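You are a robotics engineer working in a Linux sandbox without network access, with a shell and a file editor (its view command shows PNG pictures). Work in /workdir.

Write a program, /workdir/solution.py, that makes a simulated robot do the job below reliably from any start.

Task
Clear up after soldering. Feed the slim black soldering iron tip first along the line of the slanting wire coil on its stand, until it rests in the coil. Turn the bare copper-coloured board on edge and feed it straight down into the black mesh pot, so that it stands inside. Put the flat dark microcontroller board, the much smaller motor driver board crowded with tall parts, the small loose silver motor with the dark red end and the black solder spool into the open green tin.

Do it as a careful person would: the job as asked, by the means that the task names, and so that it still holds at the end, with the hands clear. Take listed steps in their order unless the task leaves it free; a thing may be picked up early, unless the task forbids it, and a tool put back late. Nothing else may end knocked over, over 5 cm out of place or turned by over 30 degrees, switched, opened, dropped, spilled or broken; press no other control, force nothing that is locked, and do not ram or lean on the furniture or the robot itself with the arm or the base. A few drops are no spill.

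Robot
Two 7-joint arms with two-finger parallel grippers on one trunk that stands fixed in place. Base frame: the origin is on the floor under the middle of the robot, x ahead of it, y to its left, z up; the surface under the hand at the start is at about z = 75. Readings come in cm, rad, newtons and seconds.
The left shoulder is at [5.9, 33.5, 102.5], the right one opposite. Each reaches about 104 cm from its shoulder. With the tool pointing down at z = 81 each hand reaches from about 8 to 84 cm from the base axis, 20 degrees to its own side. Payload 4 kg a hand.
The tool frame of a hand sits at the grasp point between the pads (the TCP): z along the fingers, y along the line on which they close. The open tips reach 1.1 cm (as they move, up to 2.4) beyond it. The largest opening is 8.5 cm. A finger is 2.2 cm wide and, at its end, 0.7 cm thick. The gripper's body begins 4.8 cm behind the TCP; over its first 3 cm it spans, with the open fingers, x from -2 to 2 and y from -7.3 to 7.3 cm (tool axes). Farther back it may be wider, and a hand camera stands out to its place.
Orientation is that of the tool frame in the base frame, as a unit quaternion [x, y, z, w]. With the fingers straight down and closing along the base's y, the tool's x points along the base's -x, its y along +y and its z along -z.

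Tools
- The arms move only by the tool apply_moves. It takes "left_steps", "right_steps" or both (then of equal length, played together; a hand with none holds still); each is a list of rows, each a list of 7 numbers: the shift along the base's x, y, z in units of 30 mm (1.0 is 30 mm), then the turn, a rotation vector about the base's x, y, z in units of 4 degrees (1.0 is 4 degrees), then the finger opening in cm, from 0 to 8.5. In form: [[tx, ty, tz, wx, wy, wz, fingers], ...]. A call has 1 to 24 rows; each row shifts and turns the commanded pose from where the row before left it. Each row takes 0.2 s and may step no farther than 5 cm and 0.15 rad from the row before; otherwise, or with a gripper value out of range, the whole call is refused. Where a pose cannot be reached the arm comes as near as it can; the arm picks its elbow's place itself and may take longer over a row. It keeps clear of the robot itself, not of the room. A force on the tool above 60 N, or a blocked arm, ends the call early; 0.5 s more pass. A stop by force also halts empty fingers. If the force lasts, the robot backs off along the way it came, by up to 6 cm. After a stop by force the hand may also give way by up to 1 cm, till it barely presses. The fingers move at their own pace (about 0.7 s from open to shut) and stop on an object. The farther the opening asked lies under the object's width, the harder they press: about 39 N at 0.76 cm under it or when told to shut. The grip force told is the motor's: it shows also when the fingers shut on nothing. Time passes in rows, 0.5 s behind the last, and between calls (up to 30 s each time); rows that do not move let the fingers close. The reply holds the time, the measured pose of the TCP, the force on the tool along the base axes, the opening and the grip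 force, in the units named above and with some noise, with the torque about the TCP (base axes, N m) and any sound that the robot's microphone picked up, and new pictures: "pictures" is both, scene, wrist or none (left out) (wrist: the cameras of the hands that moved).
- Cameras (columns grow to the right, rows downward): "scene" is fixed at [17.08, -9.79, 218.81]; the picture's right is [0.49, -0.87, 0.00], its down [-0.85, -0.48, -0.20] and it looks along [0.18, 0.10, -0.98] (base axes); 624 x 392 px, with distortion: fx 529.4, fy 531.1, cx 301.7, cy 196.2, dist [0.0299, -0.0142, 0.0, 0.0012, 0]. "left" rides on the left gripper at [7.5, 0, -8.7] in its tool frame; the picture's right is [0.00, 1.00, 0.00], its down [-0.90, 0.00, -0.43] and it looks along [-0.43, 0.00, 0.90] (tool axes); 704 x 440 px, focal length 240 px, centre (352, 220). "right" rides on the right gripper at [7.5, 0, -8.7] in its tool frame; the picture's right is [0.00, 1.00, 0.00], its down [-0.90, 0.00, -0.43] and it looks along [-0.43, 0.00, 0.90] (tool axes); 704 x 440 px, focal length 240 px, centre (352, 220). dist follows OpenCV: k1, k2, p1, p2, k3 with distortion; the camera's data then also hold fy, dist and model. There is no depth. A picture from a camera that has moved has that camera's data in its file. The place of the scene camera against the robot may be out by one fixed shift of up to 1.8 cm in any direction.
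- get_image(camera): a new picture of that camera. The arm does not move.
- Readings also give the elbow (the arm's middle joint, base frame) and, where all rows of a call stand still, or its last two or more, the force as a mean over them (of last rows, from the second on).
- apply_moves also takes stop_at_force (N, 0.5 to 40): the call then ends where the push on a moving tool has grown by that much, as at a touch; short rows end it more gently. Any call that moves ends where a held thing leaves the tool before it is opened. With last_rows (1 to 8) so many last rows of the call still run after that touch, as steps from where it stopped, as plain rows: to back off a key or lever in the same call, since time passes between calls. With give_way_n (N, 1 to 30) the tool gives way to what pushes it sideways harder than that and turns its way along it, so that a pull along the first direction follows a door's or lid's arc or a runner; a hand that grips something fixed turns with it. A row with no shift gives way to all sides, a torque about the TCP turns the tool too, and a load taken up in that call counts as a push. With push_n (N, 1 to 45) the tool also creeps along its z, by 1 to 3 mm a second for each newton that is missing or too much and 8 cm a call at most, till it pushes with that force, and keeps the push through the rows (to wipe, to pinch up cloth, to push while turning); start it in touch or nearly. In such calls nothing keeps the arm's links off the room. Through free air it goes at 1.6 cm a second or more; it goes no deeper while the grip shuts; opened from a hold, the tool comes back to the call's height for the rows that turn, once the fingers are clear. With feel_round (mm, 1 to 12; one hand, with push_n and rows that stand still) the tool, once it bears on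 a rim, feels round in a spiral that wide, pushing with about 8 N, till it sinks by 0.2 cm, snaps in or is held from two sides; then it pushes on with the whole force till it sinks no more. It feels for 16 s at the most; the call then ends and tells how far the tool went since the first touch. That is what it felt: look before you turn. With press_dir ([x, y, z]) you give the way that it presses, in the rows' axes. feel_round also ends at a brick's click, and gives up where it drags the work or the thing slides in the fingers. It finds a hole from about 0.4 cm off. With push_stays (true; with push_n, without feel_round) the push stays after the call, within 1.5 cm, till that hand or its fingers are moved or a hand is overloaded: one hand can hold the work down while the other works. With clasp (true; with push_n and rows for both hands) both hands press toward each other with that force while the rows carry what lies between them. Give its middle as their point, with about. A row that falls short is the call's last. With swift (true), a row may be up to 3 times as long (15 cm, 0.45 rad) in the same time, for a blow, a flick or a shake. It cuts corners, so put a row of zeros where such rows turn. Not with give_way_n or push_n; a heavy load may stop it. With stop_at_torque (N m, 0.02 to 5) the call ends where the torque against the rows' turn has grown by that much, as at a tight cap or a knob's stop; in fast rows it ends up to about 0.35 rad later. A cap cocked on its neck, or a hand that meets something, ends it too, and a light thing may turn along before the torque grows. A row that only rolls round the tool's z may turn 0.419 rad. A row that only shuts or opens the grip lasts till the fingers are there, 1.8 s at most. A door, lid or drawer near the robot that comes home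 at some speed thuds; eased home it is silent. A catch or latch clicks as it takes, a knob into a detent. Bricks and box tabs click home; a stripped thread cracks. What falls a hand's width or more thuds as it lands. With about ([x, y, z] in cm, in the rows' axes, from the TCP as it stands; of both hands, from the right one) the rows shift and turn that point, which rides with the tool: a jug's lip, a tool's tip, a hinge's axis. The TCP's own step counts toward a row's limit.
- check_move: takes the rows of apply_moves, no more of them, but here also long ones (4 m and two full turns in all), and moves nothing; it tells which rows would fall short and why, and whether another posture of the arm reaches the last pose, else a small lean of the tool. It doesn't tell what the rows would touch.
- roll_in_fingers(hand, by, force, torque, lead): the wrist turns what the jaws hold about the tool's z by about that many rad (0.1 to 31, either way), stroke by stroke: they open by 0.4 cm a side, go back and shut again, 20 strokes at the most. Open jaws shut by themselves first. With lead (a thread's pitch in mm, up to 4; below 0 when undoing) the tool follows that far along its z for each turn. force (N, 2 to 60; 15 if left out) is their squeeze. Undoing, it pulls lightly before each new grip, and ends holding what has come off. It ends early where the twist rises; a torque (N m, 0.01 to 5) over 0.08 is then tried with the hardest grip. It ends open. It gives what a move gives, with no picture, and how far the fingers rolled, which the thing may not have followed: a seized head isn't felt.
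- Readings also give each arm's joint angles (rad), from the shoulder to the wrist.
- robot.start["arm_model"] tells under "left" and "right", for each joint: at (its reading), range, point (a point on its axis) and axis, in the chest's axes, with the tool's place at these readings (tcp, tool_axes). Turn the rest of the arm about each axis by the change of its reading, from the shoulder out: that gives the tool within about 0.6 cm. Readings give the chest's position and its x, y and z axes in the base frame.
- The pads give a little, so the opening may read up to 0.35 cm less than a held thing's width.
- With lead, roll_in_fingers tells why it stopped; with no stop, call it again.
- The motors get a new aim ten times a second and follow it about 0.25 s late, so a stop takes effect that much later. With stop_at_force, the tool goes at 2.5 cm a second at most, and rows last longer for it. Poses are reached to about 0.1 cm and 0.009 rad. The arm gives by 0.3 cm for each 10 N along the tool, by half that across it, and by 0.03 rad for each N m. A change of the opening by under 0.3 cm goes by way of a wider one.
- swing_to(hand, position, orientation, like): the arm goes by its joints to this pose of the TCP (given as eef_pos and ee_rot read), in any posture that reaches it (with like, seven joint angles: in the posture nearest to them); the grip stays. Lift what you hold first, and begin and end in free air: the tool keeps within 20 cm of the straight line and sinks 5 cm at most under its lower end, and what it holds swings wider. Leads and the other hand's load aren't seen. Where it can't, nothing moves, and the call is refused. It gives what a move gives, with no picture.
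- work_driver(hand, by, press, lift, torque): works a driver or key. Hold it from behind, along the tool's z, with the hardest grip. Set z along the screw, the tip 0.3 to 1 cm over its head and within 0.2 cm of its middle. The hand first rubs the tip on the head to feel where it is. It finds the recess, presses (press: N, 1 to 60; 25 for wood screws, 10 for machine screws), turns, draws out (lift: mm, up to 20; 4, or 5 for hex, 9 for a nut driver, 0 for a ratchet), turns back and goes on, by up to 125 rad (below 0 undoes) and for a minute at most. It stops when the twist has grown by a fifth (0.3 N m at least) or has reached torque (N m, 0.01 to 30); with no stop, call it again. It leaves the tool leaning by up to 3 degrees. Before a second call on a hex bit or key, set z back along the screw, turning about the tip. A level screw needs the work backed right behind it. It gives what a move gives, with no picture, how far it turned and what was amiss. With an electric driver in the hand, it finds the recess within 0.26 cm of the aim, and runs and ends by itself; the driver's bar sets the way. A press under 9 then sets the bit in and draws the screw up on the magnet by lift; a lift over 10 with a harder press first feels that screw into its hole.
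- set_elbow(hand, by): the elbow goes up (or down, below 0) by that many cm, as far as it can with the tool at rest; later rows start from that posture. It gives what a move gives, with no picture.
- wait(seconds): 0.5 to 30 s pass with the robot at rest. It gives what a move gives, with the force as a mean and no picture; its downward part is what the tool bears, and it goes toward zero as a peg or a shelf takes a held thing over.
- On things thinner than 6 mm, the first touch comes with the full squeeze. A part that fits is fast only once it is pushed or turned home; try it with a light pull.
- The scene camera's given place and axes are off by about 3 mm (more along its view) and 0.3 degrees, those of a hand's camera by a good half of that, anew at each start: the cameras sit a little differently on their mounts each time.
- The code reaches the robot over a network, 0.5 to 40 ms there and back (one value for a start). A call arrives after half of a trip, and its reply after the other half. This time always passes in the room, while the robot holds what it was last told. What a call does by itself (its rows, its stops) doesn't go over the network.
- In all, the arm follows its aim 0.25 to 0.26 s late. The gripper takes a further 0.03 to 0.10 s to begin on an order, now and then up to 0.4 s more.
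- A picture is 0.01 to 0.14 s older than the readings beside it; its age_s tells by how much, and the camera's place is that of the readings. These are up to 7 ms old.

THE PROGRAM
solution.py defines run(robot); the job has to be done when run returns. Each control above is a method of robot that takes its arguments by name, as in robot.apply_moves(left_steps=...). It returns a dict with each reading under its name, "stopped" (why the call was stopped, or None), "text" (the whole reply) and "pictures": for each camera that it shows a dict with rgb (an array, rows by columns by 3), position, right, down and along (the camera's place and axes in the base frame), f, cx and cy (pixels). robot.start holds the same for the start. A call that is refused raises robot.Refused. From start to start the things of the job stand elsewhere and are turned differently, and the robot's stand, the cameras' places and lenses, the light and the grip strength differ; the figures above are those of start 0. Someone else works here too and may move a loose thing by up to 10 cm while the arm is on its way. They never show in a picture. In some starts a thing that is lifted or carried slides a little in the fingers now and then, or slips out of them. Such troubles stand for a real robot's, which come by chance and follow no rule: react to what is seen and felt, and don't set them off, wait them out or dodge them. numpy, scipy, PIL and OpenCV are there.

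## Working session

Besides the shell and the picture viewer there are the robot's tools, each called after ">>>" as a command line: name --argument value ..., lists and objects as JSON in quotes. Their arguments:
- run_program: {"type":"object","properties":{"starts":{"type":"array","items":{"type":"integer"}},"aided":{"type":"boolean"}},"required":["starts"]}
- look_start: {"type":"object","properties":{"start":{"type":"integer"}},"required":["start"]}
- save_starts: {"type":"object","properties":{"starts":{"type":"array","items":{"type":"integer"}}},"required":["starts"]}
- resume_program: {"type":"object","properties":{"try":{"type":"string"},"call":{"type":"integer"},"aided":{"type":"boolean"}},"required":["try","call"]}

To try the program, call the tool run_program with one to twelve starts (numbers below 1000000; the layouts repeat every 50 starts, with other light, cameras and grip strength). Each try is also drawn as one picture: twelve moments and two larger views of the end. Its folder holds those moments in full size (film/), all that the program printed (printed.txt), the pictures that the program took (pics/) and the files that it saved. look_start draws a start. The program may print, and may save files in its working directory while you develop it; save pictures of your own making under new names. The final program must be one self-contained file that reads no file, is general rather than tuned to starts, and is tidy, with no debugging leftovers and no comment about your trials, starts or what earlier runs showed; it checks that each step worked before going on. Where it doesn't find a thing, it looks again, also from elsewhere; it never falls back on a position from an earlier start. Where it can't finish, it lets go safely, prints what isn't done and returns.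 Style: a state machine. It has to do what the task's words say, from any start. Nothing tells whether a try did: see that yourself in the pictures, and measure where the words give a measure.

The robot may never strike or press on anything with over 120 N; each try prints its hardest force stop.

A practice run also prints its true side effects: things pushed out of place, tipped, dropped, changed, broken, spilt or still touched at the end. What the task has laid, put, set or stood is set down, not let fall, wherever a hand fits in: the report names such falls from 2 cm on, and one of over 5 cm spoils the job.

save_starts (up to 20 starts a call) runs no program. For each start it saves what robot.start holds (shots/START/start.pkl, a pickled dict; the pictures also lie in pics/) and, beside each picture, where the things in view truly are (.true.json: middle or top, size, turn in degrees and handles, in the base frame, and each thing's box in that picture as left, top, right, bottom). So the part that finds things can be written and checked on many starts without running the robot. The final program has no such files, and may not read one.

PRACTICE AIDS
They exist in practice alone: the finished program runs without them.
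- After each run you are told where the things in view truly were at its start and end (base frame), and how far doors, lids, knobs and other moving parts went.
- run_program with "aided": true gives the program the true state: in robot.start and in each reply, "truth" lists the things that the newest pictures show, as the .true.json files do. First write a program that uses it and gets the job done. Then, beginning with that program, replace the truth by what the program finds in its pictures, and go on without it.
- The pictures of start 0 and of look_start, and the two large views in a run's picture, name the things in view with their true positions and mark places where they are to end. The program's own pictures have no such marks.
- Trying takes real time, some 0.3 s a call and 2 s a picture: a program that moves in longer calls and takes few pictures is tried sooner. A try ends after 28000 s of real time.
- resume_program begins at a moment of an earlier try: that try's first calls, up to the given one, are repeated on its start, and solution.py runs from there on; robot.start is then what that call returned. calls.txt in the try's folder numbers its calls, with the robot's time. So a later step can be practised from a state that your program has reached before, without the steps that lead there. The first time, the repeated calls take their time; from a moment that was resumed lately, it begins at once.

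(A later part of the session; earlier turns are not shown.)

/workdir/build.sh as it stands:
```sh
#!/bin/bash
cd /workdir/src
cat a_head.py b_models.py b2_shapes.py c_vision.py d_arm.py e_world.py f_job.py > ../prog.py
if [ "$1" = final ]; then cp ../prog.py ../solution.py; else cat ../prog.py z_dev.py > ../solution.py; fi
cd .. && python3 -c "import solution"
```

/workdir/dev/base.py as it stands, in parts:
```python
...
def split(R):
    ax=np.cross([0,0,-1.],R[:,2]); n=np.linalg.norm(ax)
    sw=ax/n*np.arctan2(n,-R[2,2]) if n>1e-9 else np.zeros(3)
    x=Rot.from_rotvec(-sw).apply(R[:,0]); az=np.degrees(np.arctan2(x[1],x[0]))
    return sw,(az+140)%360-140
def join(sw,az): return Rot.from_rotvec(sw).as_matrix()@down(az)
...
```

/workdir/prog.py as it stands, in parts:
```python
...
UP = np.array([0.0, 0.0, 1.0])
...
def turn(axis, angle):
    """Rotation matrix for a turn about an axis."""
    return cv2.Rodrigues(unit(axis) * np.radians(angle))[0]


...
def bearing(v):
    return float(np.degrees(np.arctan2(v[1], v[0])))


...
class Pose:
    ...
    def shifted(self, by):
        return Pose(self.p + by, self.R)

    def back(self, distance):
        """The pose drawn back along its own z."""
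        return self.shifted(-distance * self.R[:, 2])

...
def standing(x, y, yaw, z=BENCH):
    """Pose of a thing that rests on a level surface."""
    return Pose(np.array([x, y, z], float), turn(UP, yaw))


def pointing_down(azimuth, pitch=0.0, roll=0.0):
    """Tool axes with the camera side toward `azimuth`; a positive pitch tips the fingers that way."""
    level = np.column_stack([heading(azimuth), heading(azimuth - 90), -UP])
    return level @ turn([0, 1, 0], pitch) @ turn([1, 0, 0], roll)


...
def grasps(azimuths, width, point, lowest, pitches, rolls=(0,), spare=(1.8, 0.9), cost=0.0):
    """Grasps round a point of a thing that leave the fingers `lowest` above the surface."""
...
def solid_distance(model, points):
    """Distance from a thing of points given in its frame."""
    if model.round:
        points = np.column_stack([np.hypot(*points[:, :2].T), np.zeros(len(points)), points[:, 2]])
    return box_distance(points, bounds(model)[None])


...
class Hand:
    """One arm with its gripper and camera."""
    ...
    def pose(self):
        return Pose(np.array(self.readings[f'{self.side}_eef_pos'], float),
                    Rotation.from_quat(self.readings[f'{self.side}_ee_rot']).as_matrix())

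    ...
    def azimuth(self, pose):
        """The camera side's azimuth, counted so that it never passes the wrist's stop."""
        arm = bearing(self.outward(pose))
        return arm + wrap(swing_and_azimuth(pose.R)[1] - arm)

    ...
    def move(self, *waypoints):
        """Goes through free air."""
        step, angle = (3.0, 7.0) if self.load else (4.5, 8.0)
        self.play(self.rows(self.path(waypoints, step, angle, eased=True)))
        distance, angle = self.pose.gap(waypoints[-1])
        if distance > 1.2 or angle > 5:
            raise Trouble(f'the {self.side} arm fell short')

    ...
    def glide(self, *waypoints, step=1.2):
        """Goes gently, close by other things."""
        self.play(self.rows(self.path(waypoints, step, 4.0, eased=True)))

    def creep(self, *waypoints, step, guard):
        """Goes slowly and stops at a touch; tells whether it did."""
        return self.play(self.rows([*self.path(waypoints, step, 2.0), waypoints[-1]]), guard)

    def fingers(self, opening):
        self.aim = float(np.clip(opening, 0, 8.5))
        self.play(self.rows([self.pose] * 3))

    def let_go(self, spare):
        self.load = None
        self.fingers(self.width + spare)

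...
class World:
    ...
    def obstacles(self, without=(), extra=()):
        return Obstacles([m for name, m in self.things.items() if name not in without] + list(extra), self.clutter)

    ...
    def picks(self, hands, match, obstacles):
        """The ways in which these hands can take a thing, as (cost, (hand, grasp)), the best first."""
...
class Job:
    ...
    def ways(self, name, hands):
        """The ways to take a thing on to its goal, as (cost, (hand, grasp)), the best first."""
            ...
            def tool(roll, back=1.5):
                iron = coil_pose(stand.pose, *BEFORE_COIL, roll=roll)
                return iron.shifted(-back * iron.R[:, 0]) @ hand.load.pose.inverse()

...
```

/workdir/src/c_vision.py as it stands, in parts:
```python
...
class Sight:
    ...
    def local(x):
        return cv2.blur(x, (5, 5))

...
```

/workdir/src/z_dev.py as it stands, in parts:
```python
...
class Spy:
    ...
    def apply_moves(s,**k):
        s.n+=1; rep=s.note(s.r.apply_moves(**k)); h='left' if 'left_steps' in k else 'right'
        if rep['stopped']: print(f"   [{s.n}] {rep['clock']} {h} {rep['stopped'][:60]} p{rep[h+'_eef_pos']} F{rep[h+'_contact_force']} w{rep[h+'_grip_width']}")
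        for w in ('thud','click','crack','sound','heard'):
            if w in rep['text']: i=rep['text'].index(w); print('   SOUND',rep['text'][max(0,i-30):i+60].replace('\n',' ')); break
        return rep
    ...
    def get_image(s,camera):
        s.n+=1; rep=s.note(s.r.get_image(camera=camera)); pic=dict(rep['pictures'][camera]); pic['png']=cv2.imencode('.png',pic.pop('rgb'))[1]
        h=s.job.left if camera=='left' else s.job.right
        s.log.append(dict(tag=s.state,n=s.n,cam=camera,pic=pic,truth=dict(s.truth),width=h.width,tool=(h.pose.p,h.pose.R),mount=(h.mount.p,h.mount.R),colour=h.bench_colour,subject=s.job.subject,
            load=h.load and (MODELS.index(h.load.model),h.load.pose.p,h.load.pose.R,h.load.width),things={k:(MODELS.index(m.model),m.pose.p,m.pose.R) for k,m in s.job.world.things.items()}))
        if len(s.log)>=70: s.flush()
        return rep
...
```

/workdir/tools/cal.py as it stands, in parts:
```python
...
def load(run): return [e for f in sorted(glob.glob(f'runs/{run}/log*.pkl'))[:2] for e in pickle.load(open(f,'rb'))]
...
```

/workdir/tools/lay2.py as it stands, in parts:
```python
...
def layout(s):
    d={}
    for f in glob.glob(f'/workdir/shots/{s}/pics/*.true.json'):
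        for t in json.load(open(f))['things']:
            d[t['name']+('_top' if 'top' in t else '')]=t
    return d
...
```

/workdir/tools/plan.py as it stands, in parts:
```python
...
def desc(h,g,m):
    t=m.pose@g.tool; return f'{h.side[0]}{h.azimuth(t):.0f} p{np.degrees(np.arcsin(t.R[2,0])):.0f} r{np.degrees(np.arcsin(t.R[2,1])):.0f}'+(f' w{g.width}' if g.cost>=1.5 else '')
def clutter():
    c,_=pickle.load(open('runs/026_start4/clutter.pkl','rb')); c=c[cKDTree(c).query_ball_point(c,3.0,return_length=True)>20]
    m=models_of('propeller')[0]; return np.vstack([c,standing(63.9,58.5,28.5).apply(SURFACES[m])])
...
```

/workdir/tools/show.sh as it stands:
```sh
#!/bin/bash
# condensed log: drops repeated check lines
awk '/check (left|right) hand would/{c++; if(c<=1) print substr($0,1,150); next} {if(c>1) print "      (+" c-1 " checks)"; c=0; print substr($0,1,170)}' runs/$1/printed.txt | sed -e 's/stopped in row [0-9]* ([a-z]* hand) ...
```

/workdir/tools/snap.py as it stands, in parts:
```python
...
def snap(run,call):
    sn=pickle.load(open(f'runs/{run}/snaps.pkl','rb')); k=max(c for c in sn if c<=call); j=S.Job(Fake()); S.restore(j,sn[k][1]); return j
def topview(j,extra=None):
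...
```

```bash
cd /workdir; for s in 57 58 84; do echo == $s; tools/show.sh 027_start$s | awk '/board\/board/{f=1} /take_part/{f=0} f' | grep -v "spot r2.5 v. pot" | cut -c1-150 | head -60; done
```

```text
== 57
[168] take_board board/board t=271.8 cpu=93
   [171] spot r2.5 v1 board#1 0.98 seen 0.97 [ 55.18 -18.15  75.  ] 97 err [-0.02 -0.05] 0.5
   TRUTH copper perfboard [55.2, -18.1, 75.1] -> [58.1, -18.7, 75.1] -82.0 0
   TRUTH copper perfboard [58.1, -18.7, 75.1] -> [58.5, -18.8, 75.1] -82.0 0
   [174] spot r2.5 v1 board#1 0.98 seen 0.97 [ 55.83 -18.26  75.  ] 98 err [-2.67  0.54] -0.4
   TRUTH copper perfboard [58.5, -18.8, 75.1] -> [62.3, -19.5, 75.1] -82.0 0
   [178] 282.7 left STOP p[56.19, -18.21, 77.2] F[-0.5, -0.2, 0.4] w5.78
   [179] fingers left 3.70 w3.69 g1.1 F[0.2, 1.9, 3.9] p[ 56.26 -18.2   77.52] z[ 0.34  0.04 -0.94] az7
   [180] fingers left 5.70 w5.78 g0.2 F[-1.0, 0.2, -0.2] p[ 56.24 -18.22  77.52] z[ 0.34  0.04 -0.94] az7
board: the fingers missed the board
[180] recover board/board t=285.8 cpu=94
[181] take_board board/board t=287.7 cpu=94
   [185] spot r2.5 v1 board#1 0.82 seen 0.61 [ 62.26 -19.52  75.  ] 99 err [-0.04 -0.02] 1.1
board: no clear way for the left hand
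[185] recover board/board t=295.6 cpu=94
[186] move_aside board/board t=298.0 cpu=94
   [192] spot r2.5 v1 board#1 0.99 seen 0.97 [ 62.25 -19.58  75.  ] 99 err [-0.05 -0.08] 0.6
   [195] spot r2.5 v1 board#1 0.97 seen 0.97 [ 62.2  -19.61  75.  ] 99 err [-0.1  -0.11] 0.8
   [201] 319.9 right STOP p[62.69, -19.51, 77.23] F[-0.6, 1.0, 0.8] w5.68
   [202] fingers right 3.70 w4.96 g24.9 F[-0.2, -0.1, 2.1] p[ 62.74 -19.53  77.37] z[ 0.34  0.05 -0.94] az9
   [203] HELD board off [ 0.13 -0.02  0.03] -0.0 w 4.96 z 81.2
   [208] 333.3 right STOP p[62.5, -20.26, 77.36] F[0.7, -0.7, 0.5] w4.96
   [209] fingers right 5.56 w5.64 g0.1 F[-0.1, 0.2, -0.4] p[ 62.5  -20.26  77.36] z[ 0.3  -0.17 -0.94] az-30
   [213] spot r2.5 v1 board#1 0.99 seen 0.97 [ 62.08 -20.04  75.  ] 60 err [-0.02  0.06] 0.6
[213] take_board board/board t=338.6 cpu=96
   [218] spot r2.5 v1 board#1 0.98 seen 0.97 [ 62.14 -20.06  75.  ] 60 err [0.04 0.04] 1.3
   [221] spot r2.5 v1 board#1 0.99 seen 0.97 [ 62.12 -20.13  75.  ] 60 err [ 0.02 -0.03] 1.1
   [227] 357.2 left STOP p[62.52, -20.3, 77.21] F[-0.2, 0.5, 0.5] w5.78
   [228] fingers left 3.70 w4.96 g24.8 F[-0.6, -0.6, 3.8] p[ 62.53 -20.33  77.36] z[ 0.3  -0.17 -0.94] az-30
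   [229] HELD board off [0.06 0.01 0.  ] -0.1 w 4.96 z 77.8
[229] hand_over board/board t=360.0 cpu=96
   [234] HELD board off [-4.46 -1.92  5.22] -39.4 w 3.7 z 81.5
   [234] 370.7 left stopped in row 5 (left hand): the held thing left the tool;  p[56.13, -20.79, 83.66] F[-0.6, 0.1, -0.6] w3.7
board: the board left the fingers
[234] recover board/board t=370.7 cpu=98
[236] find_lost board/board t=374.2 cpu=98
   [254] spot r3 v2 board#1 0.98 seen 0.99 [ 57.93 -24.04  75.  ] 13 err [-0.07  0.06] 0.6
[254] take_board board/board t=398.1 cpu=99
   [259] spot r2.5 v1 board#1 0.98 seen 0.97 [ 58.04 -24.01  75.  ] 13 err [0.04 0.09] 1.3
   [262] spot r2.5 v1 board#1 0.99 seen 0.97 [ 58.06 -24.03  75.  ] 13 err [0.06 0.07] 1.1
   [269] 417.4 left STOP p[58.12, -24.36, 77.21] F[-0.2, -0.4, 0.1] w5.76
   [270] fingers left 3.70 w4.95 g24.8 F[1.7, 0.7, 2.5] p[ 58.1  -24.32  77.38] z[ 0.08 -0.33 -0.94] az-77
   [271] HELD board off [ 0.01 -0.04  0.04] -0.3 w 4.95 z 77.7
[271] hand_over board/board t=420.2 cpu=100
   [282] fingers right 0.00 w0.15 g18.8 F[-0.9, -0.5, 1.1] p[ 55.95 -29.44  84.65] z[ 0.    0.77 -0.64] az0
   [283] HELD board off [-0.08  0.01 -0.  ] 0.0 w 0.15 z 81.6
   [283] fingers left 6.45 w6.54 g0.1 F[0.8, 0.1, 0.0] p[ 55.95 -24.63  83.66] z[ 0.   -0.87 -0.5 ] az-90
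[284] feed_board board/board t=439.2 cpu=102
   [296] 464.1 right stopped in row 19 (right hand): the force on the tool change p[55.65, -51.78, 83.26] F[0.3, -0.1, -0.3] w0.15
   [297] fingers right 0.79 w0.8 g0.1 F[-0.3, 0.0, -0.1] p[ 55.65 -51.78  83.26] z[ 0.   -0.07 -1.  ] az0
   TRUTH copper perfboard [55.7, -52.0, 78.7] -> [55.7, -53.2, 78.6] 178.0 76
[300] check_board board/board t=471.3 cpu=102
   [309] lean 16.442778337299615
== 58
[133] take_board board/board t=214.6 cpu=83
   [136] spot r2.5 v1 board#1 0.98 seen 0.97 [ 44.68 -33.36  75.  ] 12 err [-0.02  0.04] 0.5
   [139] spot r2.5 v1 board#1 0.99 seen 0.97 [ 44.66 -33.38  75.  ] 12 err [-0.04  0.02] 0.5
   [147] 232.8 left STOP p[44.74, -33.73, 77.22] F[-0.1, -0.2, 0.3] w5.74
   [148] fingers left 3.70 w4.98 g25.8 F[-0.5, 0.7, 2.3] p[ 44.73 -33.75  77.37] z[ 0.07 -0.34 -0.94] az-79
   [149] HELD board off [0.08 0.03 0.01] -0.1 w 4.98 z 77.8
[149] hand_over board/board t=235.6 cpu=84
board: the left arm fell short
[153] recover board/board t=242.6 cpu=86
   [160] 255.1 left STOP p[45.96, -22.42, 77.4] F[-0.5, 0.7, 0.3] w4.98
   [161] fingers left 5.58 w5.59 g0.0 F[0.8, 0.4, -0.4] p[ 45.96 -22.41  77.39] z[-0.   -0.35 -0.94] az-90
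[162] take_board board/board t=258.9 cpu=86
   [165] spot r2.5 v1 board#1 0.99 seen 0.97 [ 45.94 -22.03  75.  ] 0 err [-0.06  0.07] 0.0
   [168] spot r2.5 v1 board#1 0.99 seen 0.97 [ 45.95 -21.99  75.  ] -0 err [-0.05  0.11] -0.1
   [172] 268.4 left STOP p[45.96, -22.3, 77.21] F[-0.7, 0.3, -0.2] w5.73
   [173] fingers left 3.70 w4.95 g26.0 F[-0.2, 1.4, 2.8] p[ 45.93 -22.38  77.36] z[-0.   -0.35 -0.94] az-90
   [174] HELD board off [0.14 0.05 0.1 ] -0.0 w 4.95 z 77.9
[174] hand_over board/board t=271.2 cpu=86
   [184] fingers right 0.00 w0.14 g19.0 F[0.5, 0.5, 0.4] p[ 46.06 -25.52  84.56] z[-0.    0.77 -0.64] az0
   [185] HELD board off [-0.01  0.   -0.1 ] 0.1 w 0.14 z 81.6
   [185] fingers left 6.45 w6.5 g0.1 F[-1.3, -0.2, 1.2] p[ 46.   -20.88  83.61] z[ 0.   -0.87 -0.5 ] az-90
[186] feed_board board/board t=288.6 cpu=88
   [195] 308.9 right stopped in row 21 (right hand): the force on the tool change p[53.13, -42.01, 83.12] F[0.6, 0.1, 1.2] w0.14
   [196] fingers right 0.78 w0.79 g0.1 F[0.2, -0.6, 0.6] p[ 53.1  -42.02  83.11] z[-0.   -0.08 -1.  ] az0
   TRUTH copper perfboard [53.1, -42.2, 78.7] -> [53.1, -43.1, 78.7] 0.0 82
[199] check_board board/board t=317.0 cpu=89
   [208] lean 16.073864565992736
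== 84
[143] move_aside board/board t=216.4 cpu=98
   [148] spot r2.5 v1 board#1 0.99 seen 0.94 [ 46.98 -41.65  75.  ] 131 err [-0.02 -0.05] 0.0
   [151] spot r2.5 v1 board#1 0.99 seen 0.80 [ 46.97 -41.71  75.  ] 131 err [-0.03 -0.11] -0.2
   [156] 234.1 right stopped in row 10 (right hand): the force on the tool change p[46.65, -41.88, 77.25] F[0.0, -0.7, 0.9] w5.72
   [157] fingers right 3.70 w4.89 g34.4 F[0.2, 1.0, 3.2] p[ 46.75 -41.85  77.38] z[-0.26 -0.22 -0.94] az41
   [158] HELD board off [ 0.16  0.03 -0.06] -0.1 w 4.89 z 81.2
   [165] 249.6 right STOP p[47.92, -30.29, 77.38] F[0.5, -0.4, 0.1] w4.89
   [166] fingers right 5.49 w5.46 g0.1 F[0.2, 0.9, -0.4] p[ 47.93 -30.3   77.39] z[-0.   -0.34 -0.94] az90
   [170] spot r2.5 v1 board#1 0.98 seen 0.97 [ 47.91 -29.98  75.  ] 0 err [ 0.01 -0.08] 0.4
[170] take_board board/board t=254.9 cpu=100
   [175] spot r2.5 v1 board#1 0.99 seen 0.97 [ 47.97 -29.88  75.  ] 1 err [0.07 0.02] 0.5
   [178] spot r2.5 v1 board#1 0.99 seen 0.97 [ 47.92 -29.92  75.  ] 0 err [ 0.02 -0.02] 0.2
   [183] 274.1 left STOP p[47.87, -30.33, 77.21] F[-0.5, 0.8, 1.1] w5.71
   [184] fingers left 3.70 w4.96 g34.7 F[1.2, 0.2, 2.1] p[ 47.92 -30.31  77.38] z[ 0.   -0.34 -0.94] az-90
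   [185] HELD board off [ 0.01 -0.04  0.03] -0.1 w 4.96 z 77.9
[185] hand_over board/board t=276.9 cpu=101
   [189] HELD board off [-3.2  -1.69  4.24] -27.7 w 3.52 z 80.2
   [189] 283.0 left stopped in row 8 (left hand): the held thing left the tool;  p[49.66, -29.11, 82.53] F[1.3, -0.1, -0.2] w3.52
board: the board left the fingers
[189] recover board/board t=283.0 cpu=102
[191] find_lost board/board t=286.8 cpu=102
   [209] spot r3 v2 board#1 0.99 seen 0.99 [ 51.44 -30.81  75.  ] 9 err [ 0.04 -0.01] -0.4
[209] take_board board/board t=309.8 cpu=104
   [215] spot r2.5 v1 board#1 0.99 seen 0.97 [ 51.43 -30.76  75.  ] 9 err [0.03 0.04] 0.0
   [218] spot r2.5 v1 board#1 0.99 seen 0.97 [ 51.42 -30.78  75.  ] 9 err [0.02 0.02] -0.1
   [225] 329.8 left STOP p[51.4, -31.14, 77.21] F[0.0, 0.2, 0.9] w5.76
   [226] fingers left 3.70 w4.96 g35.0 F[-0.1, 0.1, 3.8] p[ 51.47 -31.17  77.38] z[ 0.06 -0.34 -0.94] az-81
   [227] HELD board off [-0.05 -0.06  0.02] -0.2 w 4.96 z 77.9
[227] hand_over board/board t=332.6 cpu=105
   [236] fingers right 0.00 w0.16 g27.6 F[-0.6, 0.3, 0.3] p[ 52.07 -33.3   84.55] z[ 0.    0.76 -0.65] az-0
   [237] HELD board off [ 0.01  0.02 -0.03] -0.1 w 0.16 z 81.5
   [237] fingers left 6.41 w6.51 g0.1 F[-1.0, 0.8, 0.0] p[ 52.08 -28.71  83.64] z[-0.   -0.87 -0.5 ] az-90
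[238] feed_board board/board t=349.5 cpu=106
   [248] 371.8 right stopped in row 20 (right hand): the force on the tool change p[61.43, -46.24, 83.17] F[0.1, 0.6, 2.3] w0.16
   [249] fingers right 0.80 w0.83 g0.1 F[-0.1, 0.0, 0.3] p[ 61.43 -46.15  83.18] z[ 0.   -0.08 -1.  ] az0
   TRUTH copper perfboard [61.5, -46.4, 78.7] -> [61.5, -47.3, 78.7] 0.0 81
[252] check_board board/board t=378.9 cpu=107
   [261] lean 15.452509023479706
```

```bash
cd /workdir; python3 -m tools.pp 027_start72:601,609,613,506; tools/show.sh 027_start84 | awk '/take_part spool|move_aside spool/{f=1} /take_part driver/{f=0} f' | cut -c1-140 | head -70
```

```text
[298] take_part spool/spool t=433.4 cpu=113
   [301] spot r2.5 v1 spool#8 0.81 seen 0.88 [60.11 44.68 75.  ] 5 err [ 0.01 -0.12] -0.0
   [304] spot r2.5 v1 spool#8 0.30 seen 0.66 [60.3  42.81 75.  ] 2 err [ 0.2  -1.99] -0.4
   [304] spot r14 v1 spool#8 0.31 seen 0.66 [60.35 42.8  75.  ] 1 err [ 0.25 -2.  ] 0.4
   [311] spot r2.5 v2 spool#8 0.90 seen 0.98 [60.11 44.82 75.  ] 4 err [0.01 0.02] 0.2
   [322] fingers left 3.10 w4.38 g34.6 F[0.3, 0.9, 0.8] p[60.21 43.93 78.09] z[-0.05  0.4  -0.92] az-84
   [323] HELD spool off [ 1.44 -0.25  5.37] 0.0 w 3.11 z 80.5
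   [323] 469.7 left stopped in row 10 (left hand): the held thing left the tool; p[60.45, 41.64, 83.58] F[1.7, 0.7, 0.2] w3.11
spool: the spool left the fingers
[323] recover spool/spool t=469.7 cpu=115
[324] find_lost spool/spool t=471.4 cpu=115
   [337] spot r3 v2 spool#8 0.93 seen 0.98 [60.53 43.44 75.  ] 4 err [0.03 0.04] 0.1
[337] take_part spool/spool t=490.1 cpu=117
   [341] spot r2.5 v1 spool#8 0.81 seen 0.88 [60.54 43.39 75.  ] -1 err [ 0.04 -0.01] 0.2
   [344] spot r2.5 v1 spool#8 0.33 seen 0.67 [60.67 41.34 75.  ] 0 err [ 0.17 -2.06] 0.0
   [344] spot r14 v1 spool#8 0.34 seen 0.68 [60.71 41.3  75.  ] -0 err [ 0.21 -2.1 ] -0.0
   [352] spot r2.5 v2 spool#8 0.91 seen 0.98 [60.53 43.43 75.  ] 6 err [0.03 0.03] 0.3
   [362] fingers left 3.10 w4.38 g34.5 F[0.3, -0.8, 0.7] p[60.59 42.61 77.89] z[-0.03  0.4  -0.92] az-86
   [363] HELD spool off [ 1.78 -0.25  4.2 ] -0.2 w 3.07 z 79.6
   [363] 528.9 left stopped in row 8 (left hand): the held thing left the tool;  p[60.6, 42.5, 82.45] F[-0.8, 0.4, 0.3] w3.07
spool: the spool left the fingers
[363] recover spool/spool t=528.9 cpu=119
[364] find_lost spool/spool t=530.6 cpu=119
   [377] spot r3 v2 spool#8 0.93 seen 0.99 [60.83 43.36 75.  ] 4 err [ 0.03 -0.04] 0.1
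[377] take_part spool/spool t=545.2 cpu=121
   [381] spot r2.5 v1 spool#8 0.80 seen 0.87 [60.83 43.33 75.  ] 1 err [ 0.03 -0.07] -0.4
   [384] spot r2.5 v1 spool#8 0.31 seen 0.70 [60.99 41.4  75.  ] 2 err [ 0.19 -2.  ] -0.2
   [384] spot r14 v1 spool#8 0.31 seen 0.71 [61.   41.34 75.  ] -2 err [ 0.2  -2.06] 0.1
   [392] spot r2.5 v2 spool#8 0.91 seen 0.98 [60.82 43.4  75.  ] 6 err [ 0.02 -0.  ] 0.5
   [401] fingers left 3.10 w4.38 g34.9 F[-0.1, -1.6, 3.0] p[60.86 42.51 78.05] z[-0.03  0.4  -0.91] az-85
   [402] HELD spool off [ 2.27 -0.15  4.9 ] -0.0 w 3.08 z 80.4
   [402] 585.8 left stopped in row 10 (left hand): the held thing left the tool; p[60.81, 42.49, 83.45] F[-0.2, 0.2, 0.6] w3.08
spool: the spool left the fingers
[402] recover spool/spool t=585.8 cpu=123
[403] find_lost spool/spool t=587.7 cpu=123
   [416] spot r3 v2 spool#8 0.93 seen 0.99 [60.9  43.33 75.  ] 4 err [0.   0.03] 0.3
[416] take_part spool/spool t=603.1 cpu=125
   [420] spot r2.5 v1 spool#8 0.79 seen 0.88 [60.93 43.32 75.  ] -1 err [0.03 0.02] -0.5
   [423] spot r2.5 v1 spool#8 0.33 seen 0.65 [61.09 41.24 75.  ] 2 err [ 0.19 -2.06] -0.3
   [423] spot r14 v1 spool#8 0.34 seen 0.66 [61.1 41.2 75. ] -2 err [ 0.2 -2.1] 0.1
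   [431] spot r2.5 v2 spool#8 0.90 seen 0.98 [60.88 43.33 75.  ] -1 err [-0.02  0.03] 0.4
   [443] fingers left 3.10 w4.26 g34.8 F[-0.1, -0.2, -0.2] p[61.06 42.55 77.92] z[-0.03  0.41 -0.91] az-86
   [444] HELD spool off [0.03 0.04 0.04] 0.0 w 4.26 z 81.2
[444] place_part spool/spool t=646.4 cpu=127
   [448] in_place tin True
   [452] 660.5 left STOP p[41.76, 21.82, 78.33] F[0.0, -0.5, 0.2] w4.26
   [453] fingers left 4.86 w4.92 g0.0 F[0.4, 0.3, 0.2] p[41.74 21.9  78.3 ] z[-0.41  0.06 -0.91] az-8
[454] check_part spool/spool t=664.4 cpu=129
   [457] spot r2.5 v1 tin#0 0.89 seen 0.95 [46.69 21.35 75.  ] 171 err [0.09 0.15] 0.3
   [457] spot r3.5 v1 spool#8 0.69 seen 0.97 [40.9  21.95 75.4 ] 6 err [0.   0.05] -0.3
```

View /workdir/v/pp.png

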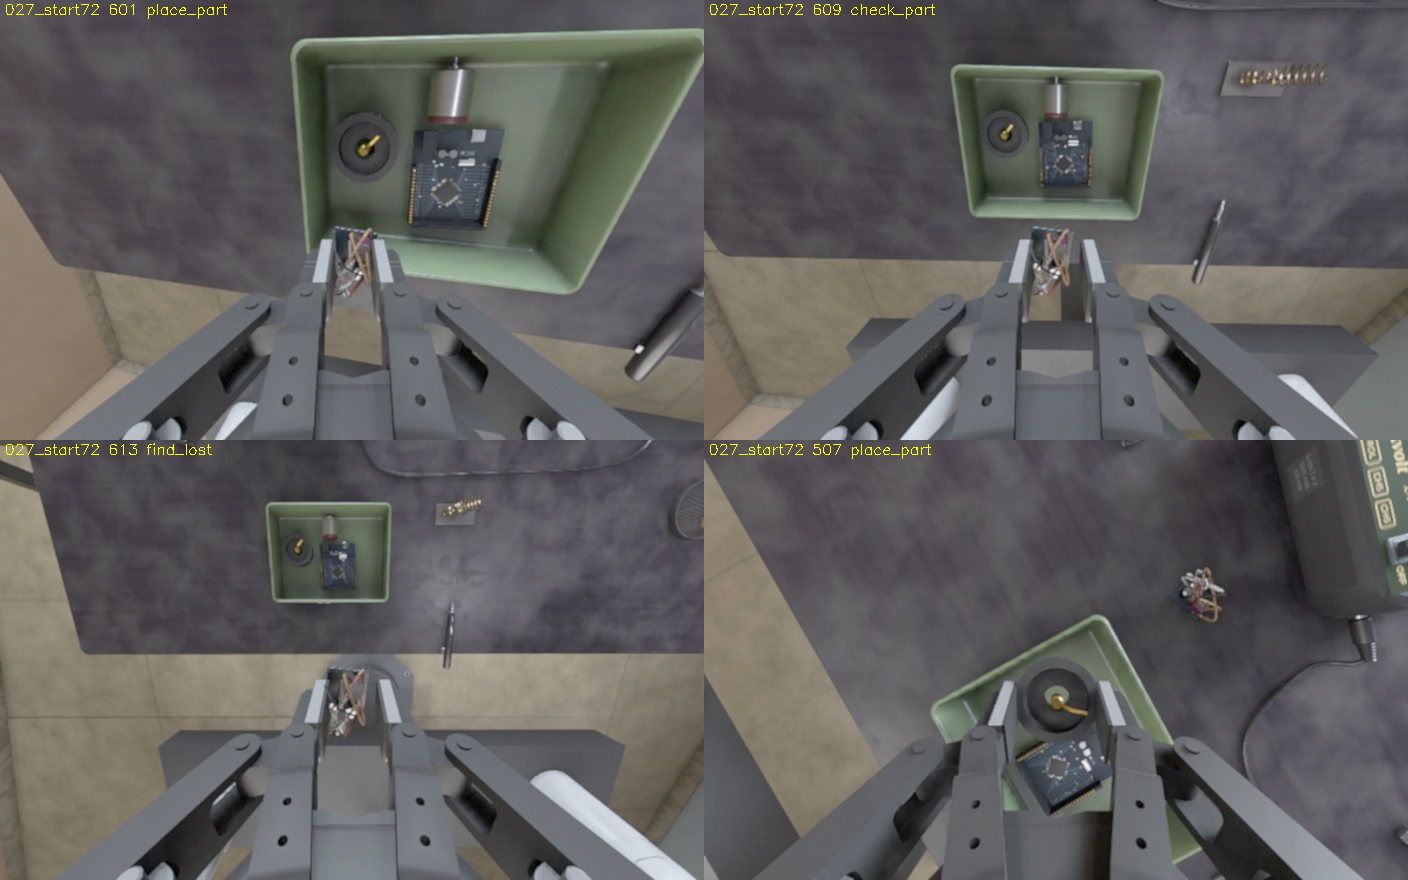

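```bash
cd /workdir; cat > tools/tmp.py <<'EOF'
from tools.snap import *
j=snap('027_start57',420); W=j.world; m=W.things['motor']
print({k:v.pose.p.round(1) for k,v in W.things.items()})
for c,(h,g) in itertools.islice(W.picks(j.hands,m,W.obstacles(without=['motor'])),6): print(round(c,1),desc(h,g,m))
print([ (round(c,1),desc(h,g,m)) for c,(h,g) in itertools.islice(j.ways('motor',j.hands),3)])
c=W.clutter; n=c[np.linalg.norm(c[:,:2]-m.pose.p[:2],axis=1)<12]; print(len(n)); print(n[np.argsort(np.linalg.norm(n[:,:2]-m.pose.p[:2],axis=1))][:25].round(1).tolist())
cv2.imwrite('v/top.png',cv2.resize(topview(j),None,fx=1.6,fy=1.6,interpolation=cv2.INTER_NEAREST))
EOF
python3 -m tools.tmp
```

```text
{'tin': array([55.5, 19.5, 75. ]), 'pot': array([ 55.6, -51.4,  75. ]), 'stand': array([66.6, -7. , 75. ]), 'motor': array([65.5, 45.2, 75. ]), 'iron': array([66.8, -9.2, 80.9]), 'controller': array([58.2, 17.7, 75.4]), 'spool': array([50.7, 21.3, 75.4]), 'driver': array([55.7, 23.4, 75.4])}
[]
68
[[65.1, 44.1, 80.5], [65.8, 43.4, 80.5], [65.8, 43.4, 79.8], [65.1, 43.4, 80.5], [64.4, 43.4, 80.5], [65.8, 42.7, 80.5], [65.8, 42.7, 79.8], [65.1, 42.7, 80.5], [64.4, 42.7, 80.5], [64.4, 42.7, 79.1], [63.7, 42.7, 79.1], [65.1, 42.0, 80.5], [64.4, 42.0, 79.8], [64.4, 42.0, 80.5], [64.4, 42.0, 79.1], [63.0, 42.7, 79.1], [63.0, 42.7, 78.4], [63.7, 42.0, 79.1], [63.7, 42.0, 78.4], [65.1, 41.3, 79.1], [61.6, 45.5, 77.7], [61.6, 44.8, 77.7], [61.6, 44.8, 77.0], [64.4, 41.3, 79.1], [64.4, 41.3, 80.5]]
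```

View /workdir/v/top.png

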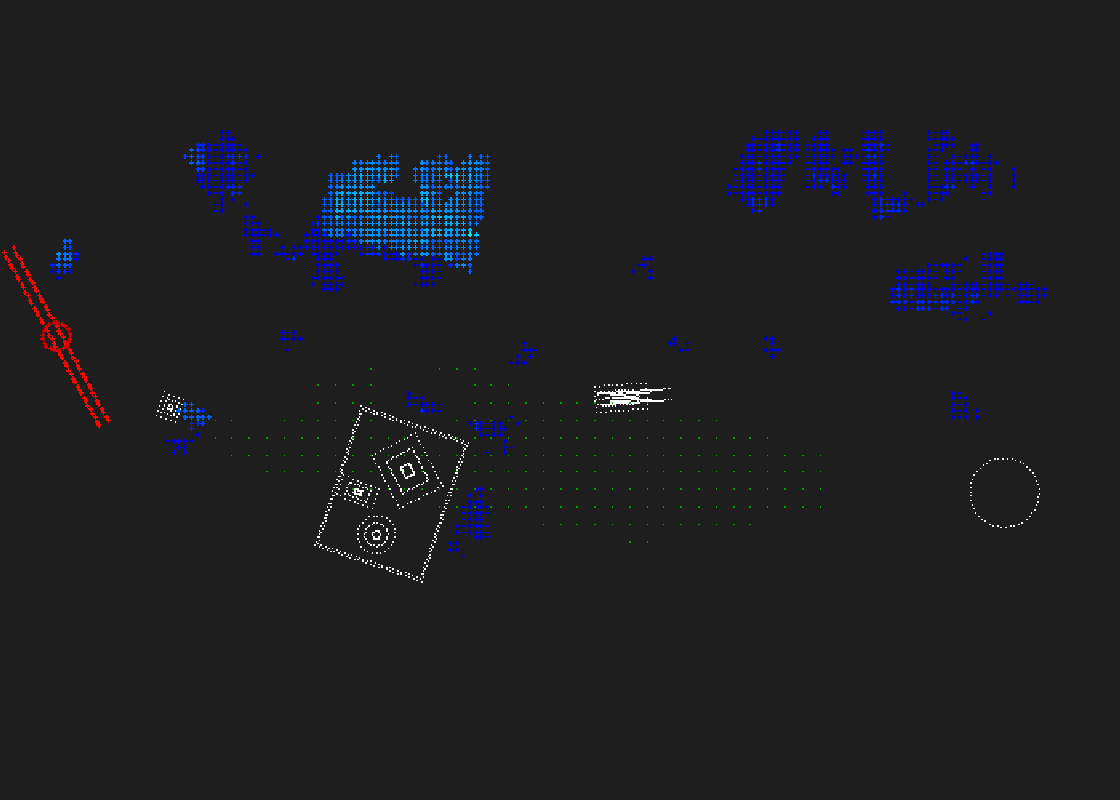

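```bash
cd /workdir; cat > tools/tmp.py <<'EOF'
from tools.snap import *
import glob
from scipy.sparse.csgraph import connected_components
for d in sorted(glob.glob('runs/027*/clutter.pkl')):
    run=d.split('/')[1]; sn=pickle.load(open(f'runs/{run}/snaps.pkl','rb')); j=snap(run,sorted(sn)[1]); W=j.world
    c=W.clutter; c=c[c[:,2]<88]; t=cKDTree(c); n,l=connected_components(t.sparse_distance_matrix(t,1.5))
    o=[]
    for k in range(n):
        p=c[l==k]; dist={nm:solid_distance(m.model,m.pose.local(p)) for nm,m in W.things.items()}; nm=min(dist,key=lambda x:dist[x].min())
        if dist[nm].min()<7 and len(p)>5: o.append(f'{nm[:3]}:{len(p)} d{dist[nm].min():.0f}-{dist[nm].max():.0f} z{p[:,2].min():.0f}-{p[:,2].max():.0f}')
    print(run,' | '.join(o))
EOF
python3 -m tools.tmp
```

```text
027_start57 tin:50 d2-6 z77-78 | tin:22 d2-5 z77-78 | mot:14 d2-4 z77-78 | mot:26 d2-5 z78-80 | pot:21 d5-9 z77-78 | tin:23 d2-3 z77-79 | con:9 d4-7 z77-77 | sta:7 d5-6 z77-78 | con:1244 d2-19 z77-84
027_start58 dri:1572 d4-25 z77-83
027_start72 pot:1797 d5-35 z77-79 | dri:2039 d4-26 z77-83
027_start80 
027_start84 pot:7 d4-5 z77-79 | pot:356 d6-16 z77-80
027_start87 mot:12 d3-5 z79-80
```

```bash
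cd /workdir; grep -h -A1 "fingers left 1.10 w\(1\.9\|2\.0\|2\.1\)\|fingers right 1.10 w\(1\.9\|2\.0\|2\.1\)" runs/02[67]*/printed.txt | grep -v "^--" | cut -c1-130 | head -30; python3 -m tools.zoom driver 3.2 027_start72:587,590,601,609 027_start57:395,398,410 027_start58:288
```

```text
   [205] fingers left 1.10 w2.07 g34.0 F[1.0, 0.6, 1.1] p[56.72  1.04 78.05] z[ 0.04  0.17 -0.98] az-12
   [206] HELD driver off [ 0.07 -0.11 -0.08] 2.0 w 2.07 z 81.4
   [392] fingers left 1.10 w2.06 g17.0 F[-0.1, -0.3, 1.5] p[69.17 20.45 77.76] z[-0. -0. -1.] az-81
   [393] HELD driver off [ 0.02  0.13 -0.05] 3.0 w 2.06 z 81.2
   [259] fingers left 1.10 w2.06 g18.7 F[0.8, 0.0, 2.8] p[67.32 19.98 77.69] z[ 0. -0. -1.] az-65
   [260] HELD driver off [ 0.03  0.14 -0.05] 1.0 w 2.06 z 81.2
   [406] fingers left 1.10 w2.05 g20.7 F[0.7, -0.1, 1.6] p[58.15 -2.37 77.76] z[ 0.  0. -1.] az-1
   [407] HELD driver off [ 0.12 -0.15 -0.1 ] 2.9 w 2.05 z 81.1
   [295] fingers left 1.10 w2.07 g22.3 F[-0.2, -1.0, -0.4] p[69.63 15.35 78.07] z[ 0.02 -0.17 -0.98] az6
   [296] HELD driver off [-0.01  0.06  0.  ] 0.9 w 2.07 z 81.3
   [597] fingers left 1.10 w2.06 g30.2 F[0.1, -0.7, 0.6] p[65.11 16.76 78.1 ] z[ 0.16  0.07 -0.99] az-68
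   [598] HELD driver off [-0.08 -0.01 -0.02] 1.9 w 2.06 z 81.3
   [269] fingers left 1.10 w1.94 g30.0 F[-0.3, 0.2, 3.6] p[65.67  6.54 78.01] z[ 0.02 -0.21 -0.98] az-85
   [270] HELD driver off [0.06 0.1  0.02] -0.0 w 1.94 z 81.2
   [473] fingers right 1.10 w2.08 g29.0 F[-0.3, 1.1, 0.8] p[ 64.74 -22.89  78.23] z[ 0.19  0.2  -0.96] az85
   [474] HELD driver off [ 0.09 -0.15 -0.12] 9.0 w 2.08 z 81.3
   [288] fingers left 1.10 w2.08 g30.0 F[0.7, -0.2, 2.7] p[69.05  8.34 78.23] z[ 0.16  0.07 -0.98] az-65
   [289] HELD driver off [-0.48 -0.1  -0.05] 6.9 w 2.02 z 81.2
```

View /workdir/v/zoom.png

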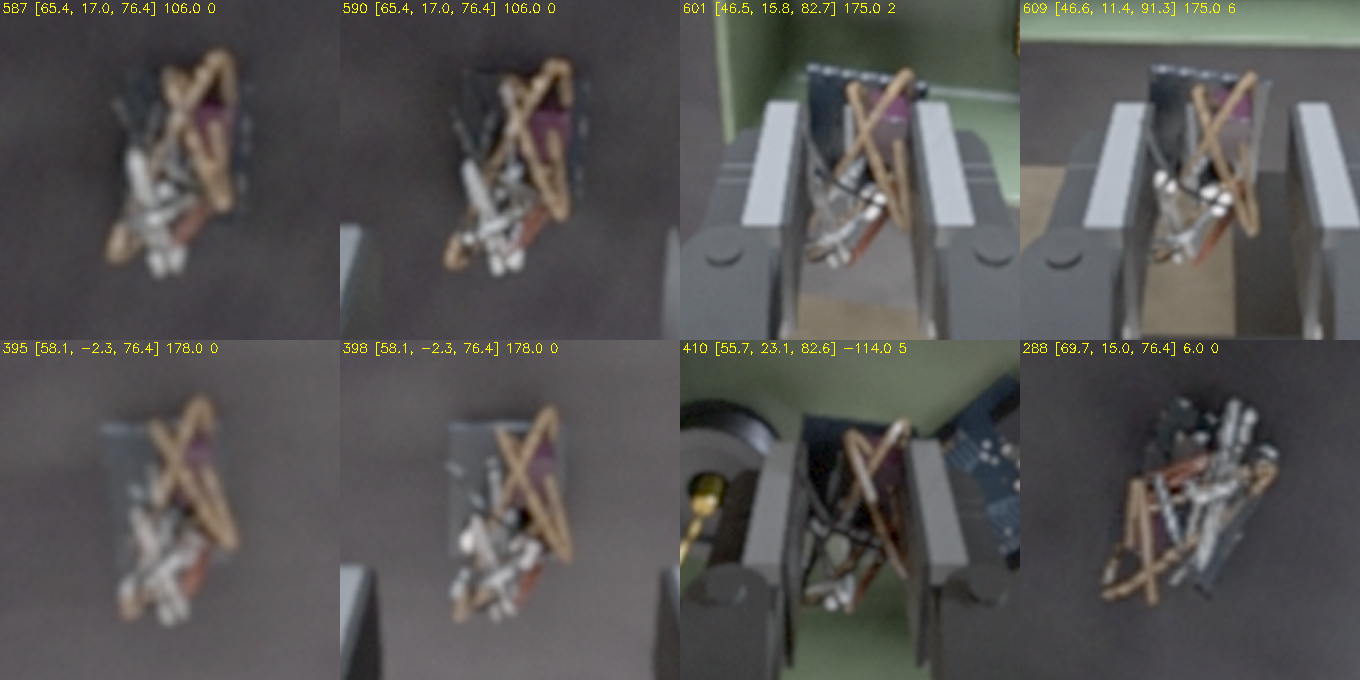

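```bash
cd /workdir; cat > solution.py <<'EOF'
import numpy as np
def run(robot):
    def mv(tag,rows,**k):
        r=robot.apply_moves(left_steps=rows,pictures='wrist',**k)
        t=[x for x in r.get('truth') or [] if x['name']=='motor driver board']
        print(tag,r['left_eef_pos'],'w',r['left_grip_width'],r['left_grip_force'],'F',r['left_contact_force'],r['stopped'],t and (t[0]['centre'],t[0]['yaw'],t[0].get('tilt')))
        return t and t[0]['centre'][2]
    def test(w):
        z=mv(' up',[[0,0,0.25,0,0,0,w]]*3); 
        if z<77.5: return True
        mv(' down',[[0,0,-0.25,0,0,0,w]]*3)
    mv('still',[[0,0,0,0,0,0,2.58]]*2)
    if test(2.58): return
    mv('wide',[[0,0,0,0,0,0,3.6]]*3)
    if test(3.6): return
    mv('press',[[0,0,-0.04,0,0,0,3.6]]*12,stop_at_force=5)
    mv('back',[[0,0,0.03,0,0,0,3.6]]*2)
    if test(3.6): return
    mv('close',[[0,0,0,0,0,0,1.6]]*3)
    mv('open',[[0,0,0,0,0,0,3.2]]*3)
    if test(3.2): return
EOF
```

```text
(no output)
```

>>> resume_program --try "027_start72" --call 605 --aided true

```text
start 72: the program ran to its end; ended at 712 s after 2 calls; force stops 0; side effects: motor driver board was let fall 4 cm into its place; picture: runs/028_start72/film.png
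truly, at the start (base frame, cm): cordless soldering iron middle [38.8, -8.8, 75.6], turned -90.0 degrees; iron stand coil top [57.0, -6.0, 76.2], turned -90.0 degrees; copper perfboard middle [39.2, -27.1, 75.1], turned -109.0 degrees; pen pot top [57.5, -45.1, 75.4], turned 79.0 degrees; microcontroller board middle [38.0, 4.7, 75.7], turned -27.0 degrees; battery tin top [50.5, 11.0, 75.4], turned -90.0 degrees; motor driver board middle [65.4, 17.0, 76.4], turned 106.0 degrees; small brushed motor middle [51.2, 46.4, 76.2], turned -60.0 degrees; solder spool middle [49.5, 53.3, 76.7], turned 81.0 degrees; battery tin middle [50.5, 11.0, 77.5], turned -90.0 degrees; iron power switch middle [35.8, -8.0, 75.3], slid to 0.0 (shut 0.0, open 0.6); iron stand middle [57.0, -8.0, 78.2], turned -90.0 degrees; earphone splitter middle [66.6, 32.4, 75.3], turned 165.0 degrees; transmitter power switch middle [74.6, 13.9, 81.0], slid to 0.0 (shut 0.0, open 0.8); anticlockwise propeller middle [63.9, 58.5, 98.0], turned -90.0 degrees; front left motor middle [63.9, 58.5, 94.8], turned to 0.0 degrees (shut 0.0, open 360.0)
truly, at the end (base frame, cm): cordless soldering iron middle [38.8, -8.8, 75.6], turned -90.0 degrees; iron stand coil top [57.0, -6.0, 76.2], turned -90.0 degrees; copper perfboard middle [57.6, -46.7, 78.5], turned -176.0 degrees; pen pot top [57.5, -45.1, 75.4], turned 79.0 degrees; microcontroller board middle [49.4, 9.9, 76.1], turned 92.0 degrees; battery tin top [50.5, 11.0, 75.4], turned -90.0 degrees; motor driver board middle [46.4, 16.1, 76.8], turned -113.0 degrees; small brushed motor middle [54.5, 22.3, 76.1], turned -73.0 degrees; solder spool middle [51.6, 16.1, 77.1], turned 136.0 degrees; battery tin middle [50.5, 11.0, 77.5], turned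 -90.0 degrees; iron stand middle [57.0, -8.0, 78.2], turned -90.0 degrees; iron power switch middle [35.8, -8.0, 75.3], slid to 0.0 (shut 0.0, open 0.6); earphone splitter middle [66.6, 32.4, 75.3], turned 165.0 degrees; round data plug middle [74.2, 8.2, 77.1], turned -14.0 degrees; pen pot middle [57.5, -45.1, 79.9], turned 79.0 degrees; broken propeller middle [76.3, 31.0, 75.3], turned 121.0 degrees
truly, parts that move: iron power switch slides from 0 (shut) to 6 (open) mm: 0 at the start, 0 to 0 on the way, 0 at the end; transmitter power switch slides from 0 (shut) to 8 (open) mm: 0 at the start, 0 to 0 on the way, 0 at the end; front left motor turns from 0 (shut) to 360 (open) degrees: 0 at the start, 0 to 0 on the way, 0 at the end; pitch stick turns from 0 (shut) to 24 (open) degrees: 0 at the start, 0 to 0 on the way, 0 at the end; throttle stick turns from -24 (shut) to 24 (open) degrees: -24 at the start, -24 to -24 on the way, -24 at the end; roll gimbal turns from 0 (shut) to 24 (open) degrees: -0 at the start, -0 to -0 on the way, -0 at the end; kitchen scale tare button slides from 0 (shut) to 2 (open) mm: -0 at the start, -0 to -0 on the way, -0 at the end
still [46.63, 14.95, 82.94] w 2.62 0.1 F [-0.2, -0.3, -0.1] None ([46.4, 16.1, 76.8], -113.0, 0)
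 up [46.59, 14.99, 85.22] w 2.62 0.0 F [-0.3, -0.5, 0.0] None ([46.4, 16.1, 76.8], -113.0, 0)
```

```bash
cd /workdir; ./build.sh; cat > dev/stress.py <<'EOF'
TR={'driver':'motor driver board','spool':'solder spool','motor':'small brushed motor','tin':'battery tin','controller':'microcontroller board'}
def run(robot):
    h=Hand(robot,'left',dict(robot.start)); r=Hand(robot,'right',h.readings); rng=np.random.default_rng(1); T={}
    out=open('trace.txt','w')
    def say(*a): print(*a,file=out,flush=True)
    def truth(n):
        for x in robot.get_image(camera='left').get('truth') or []:
            if 'centre' in x: T[x['name']]=x
        return T[TR[n]]
    for x in robot.start['truth']:
        if 'centre' in x: T[x['name']]=x
    r.move(r.home)
    n='driver'; stuck=0
    for k in range(45):
        t=T[TR[n]]
        if t.get('tilt',0)>15 or t['centre'][2]<70: say('odd',t); h.move(Pose(np.array([t['centre'][0]-4,t['centre'][1],88]),pointing_down(0))); robot.get_image(camera='left'); break
        P=standing(*t['centre'][:2],t['yaw']); roll=(10,-10,0)[k%3]; lowest=0.25
        gs=[g for g in grasps((0,180),2.4,(rng.normal(0,0.15),rng.normal(0,0.1),1.3),lowest,(rng.choice([0,12]),),(roll,),spare=(1.8,))]
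        g=min(gs,key=lambda g:abs(h.azimuth(P@g.tool)+20)); tool=P@g.tool@Pose(np.zeros(3),turn(UP,rng.normal(0,3)))
        h.aim=g.opening; h.move(tool.back(5),tool.back(0.5)); h.glide(tool); h.fingers(1.1); w0=h.width; tool=h.pose
        h.glide(tool.shifted(6.3*UP),step=1.0)
        home=np.array([50,-5,0]) if 0 else P.p
        R=turn(UP,rng.uniform(-70,40)-h.azimuth(tool)); goal=Pose(P.p+R@(tool.p-P.p),R@tool.R)
        h.move(goal.shifted(6.3*UP+[0,5,0]),goal.shifted(6.3*UP)); t=truth(n); w1=h.width
        o=f"{k} roll {roll} az {bearing(g.tool.R[:,0]):.0f} w {w0} {w1} tilt {t.get('tilt')} z {t['centre'][2]}"
        if w1<1.5: say(o,'SLIP'); h.fingers(4); truth(n); continue
        if not h.creep(goal.shifted(UP),step=0.5,guard=2.5): h.creep(goal.shifted(-0.6*UP),step=0.15,guard=2.0)
        o+=f' w {h.width}'; h.let_go(0.6); low=h.pose
        def free():
            h.glide(low.back(3)); t=truth(n)
            if t['centre'][2]<77.5: return True
            h.glide(low)
        if free(): say(o); continue
        stuck+=1; say(o,'STUCK',T[TR[n]])
        def wide(): h.fingers(4.0)
        def press(): h.creep(low.shifted(-0.6*UP),step=0.1,guard=5)
        def again(): h.fingers(1.6); h.fingers(3.2)
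        def wag(): h.glide(low@Pose(np.zeros(3),turn([0,1,0],8)),low@Pose(np.zeros(3),turn([0,1,0],-8)),low)
        for f in (wide,press,wag,again):
            f()
            if free(): say('   freed by',f.__name__); break
        else: say('   still stuck'); break
    print('stuck',stuck,'of',k+1)
EOF
cat prog.py dev/stress.py > solution.py; grep -l . runs/02*/printed.txt >/dev/null; python3 - <<'EOF'
from tools.lay2 import layout
import numpy as np
for s in range(40):
    T=layout(s)
    if 'motor driver board' not in T: continue
    c=np.array(T['motor driver board']['centre'][:2]); d=sorted((np.linalg.norm(np.array(v['centre'][:2])-c)-{'battery tin':9,'pen pot':5}.get(k,2),k) for k,v in T.items() if 'centre' in v and k!='motor driver board')
    if d[0][0]>10: print(s,c,round(d[0][0]),d[0][1])
EOF
```

```text
3 [69.1 20.5] 11 battery tin
15 [68.9 14.8] 16 battery tin
26 [74.5 13.8] 11 battery tin
32 [44.4  8.4] 11 cordless soldering iron
```

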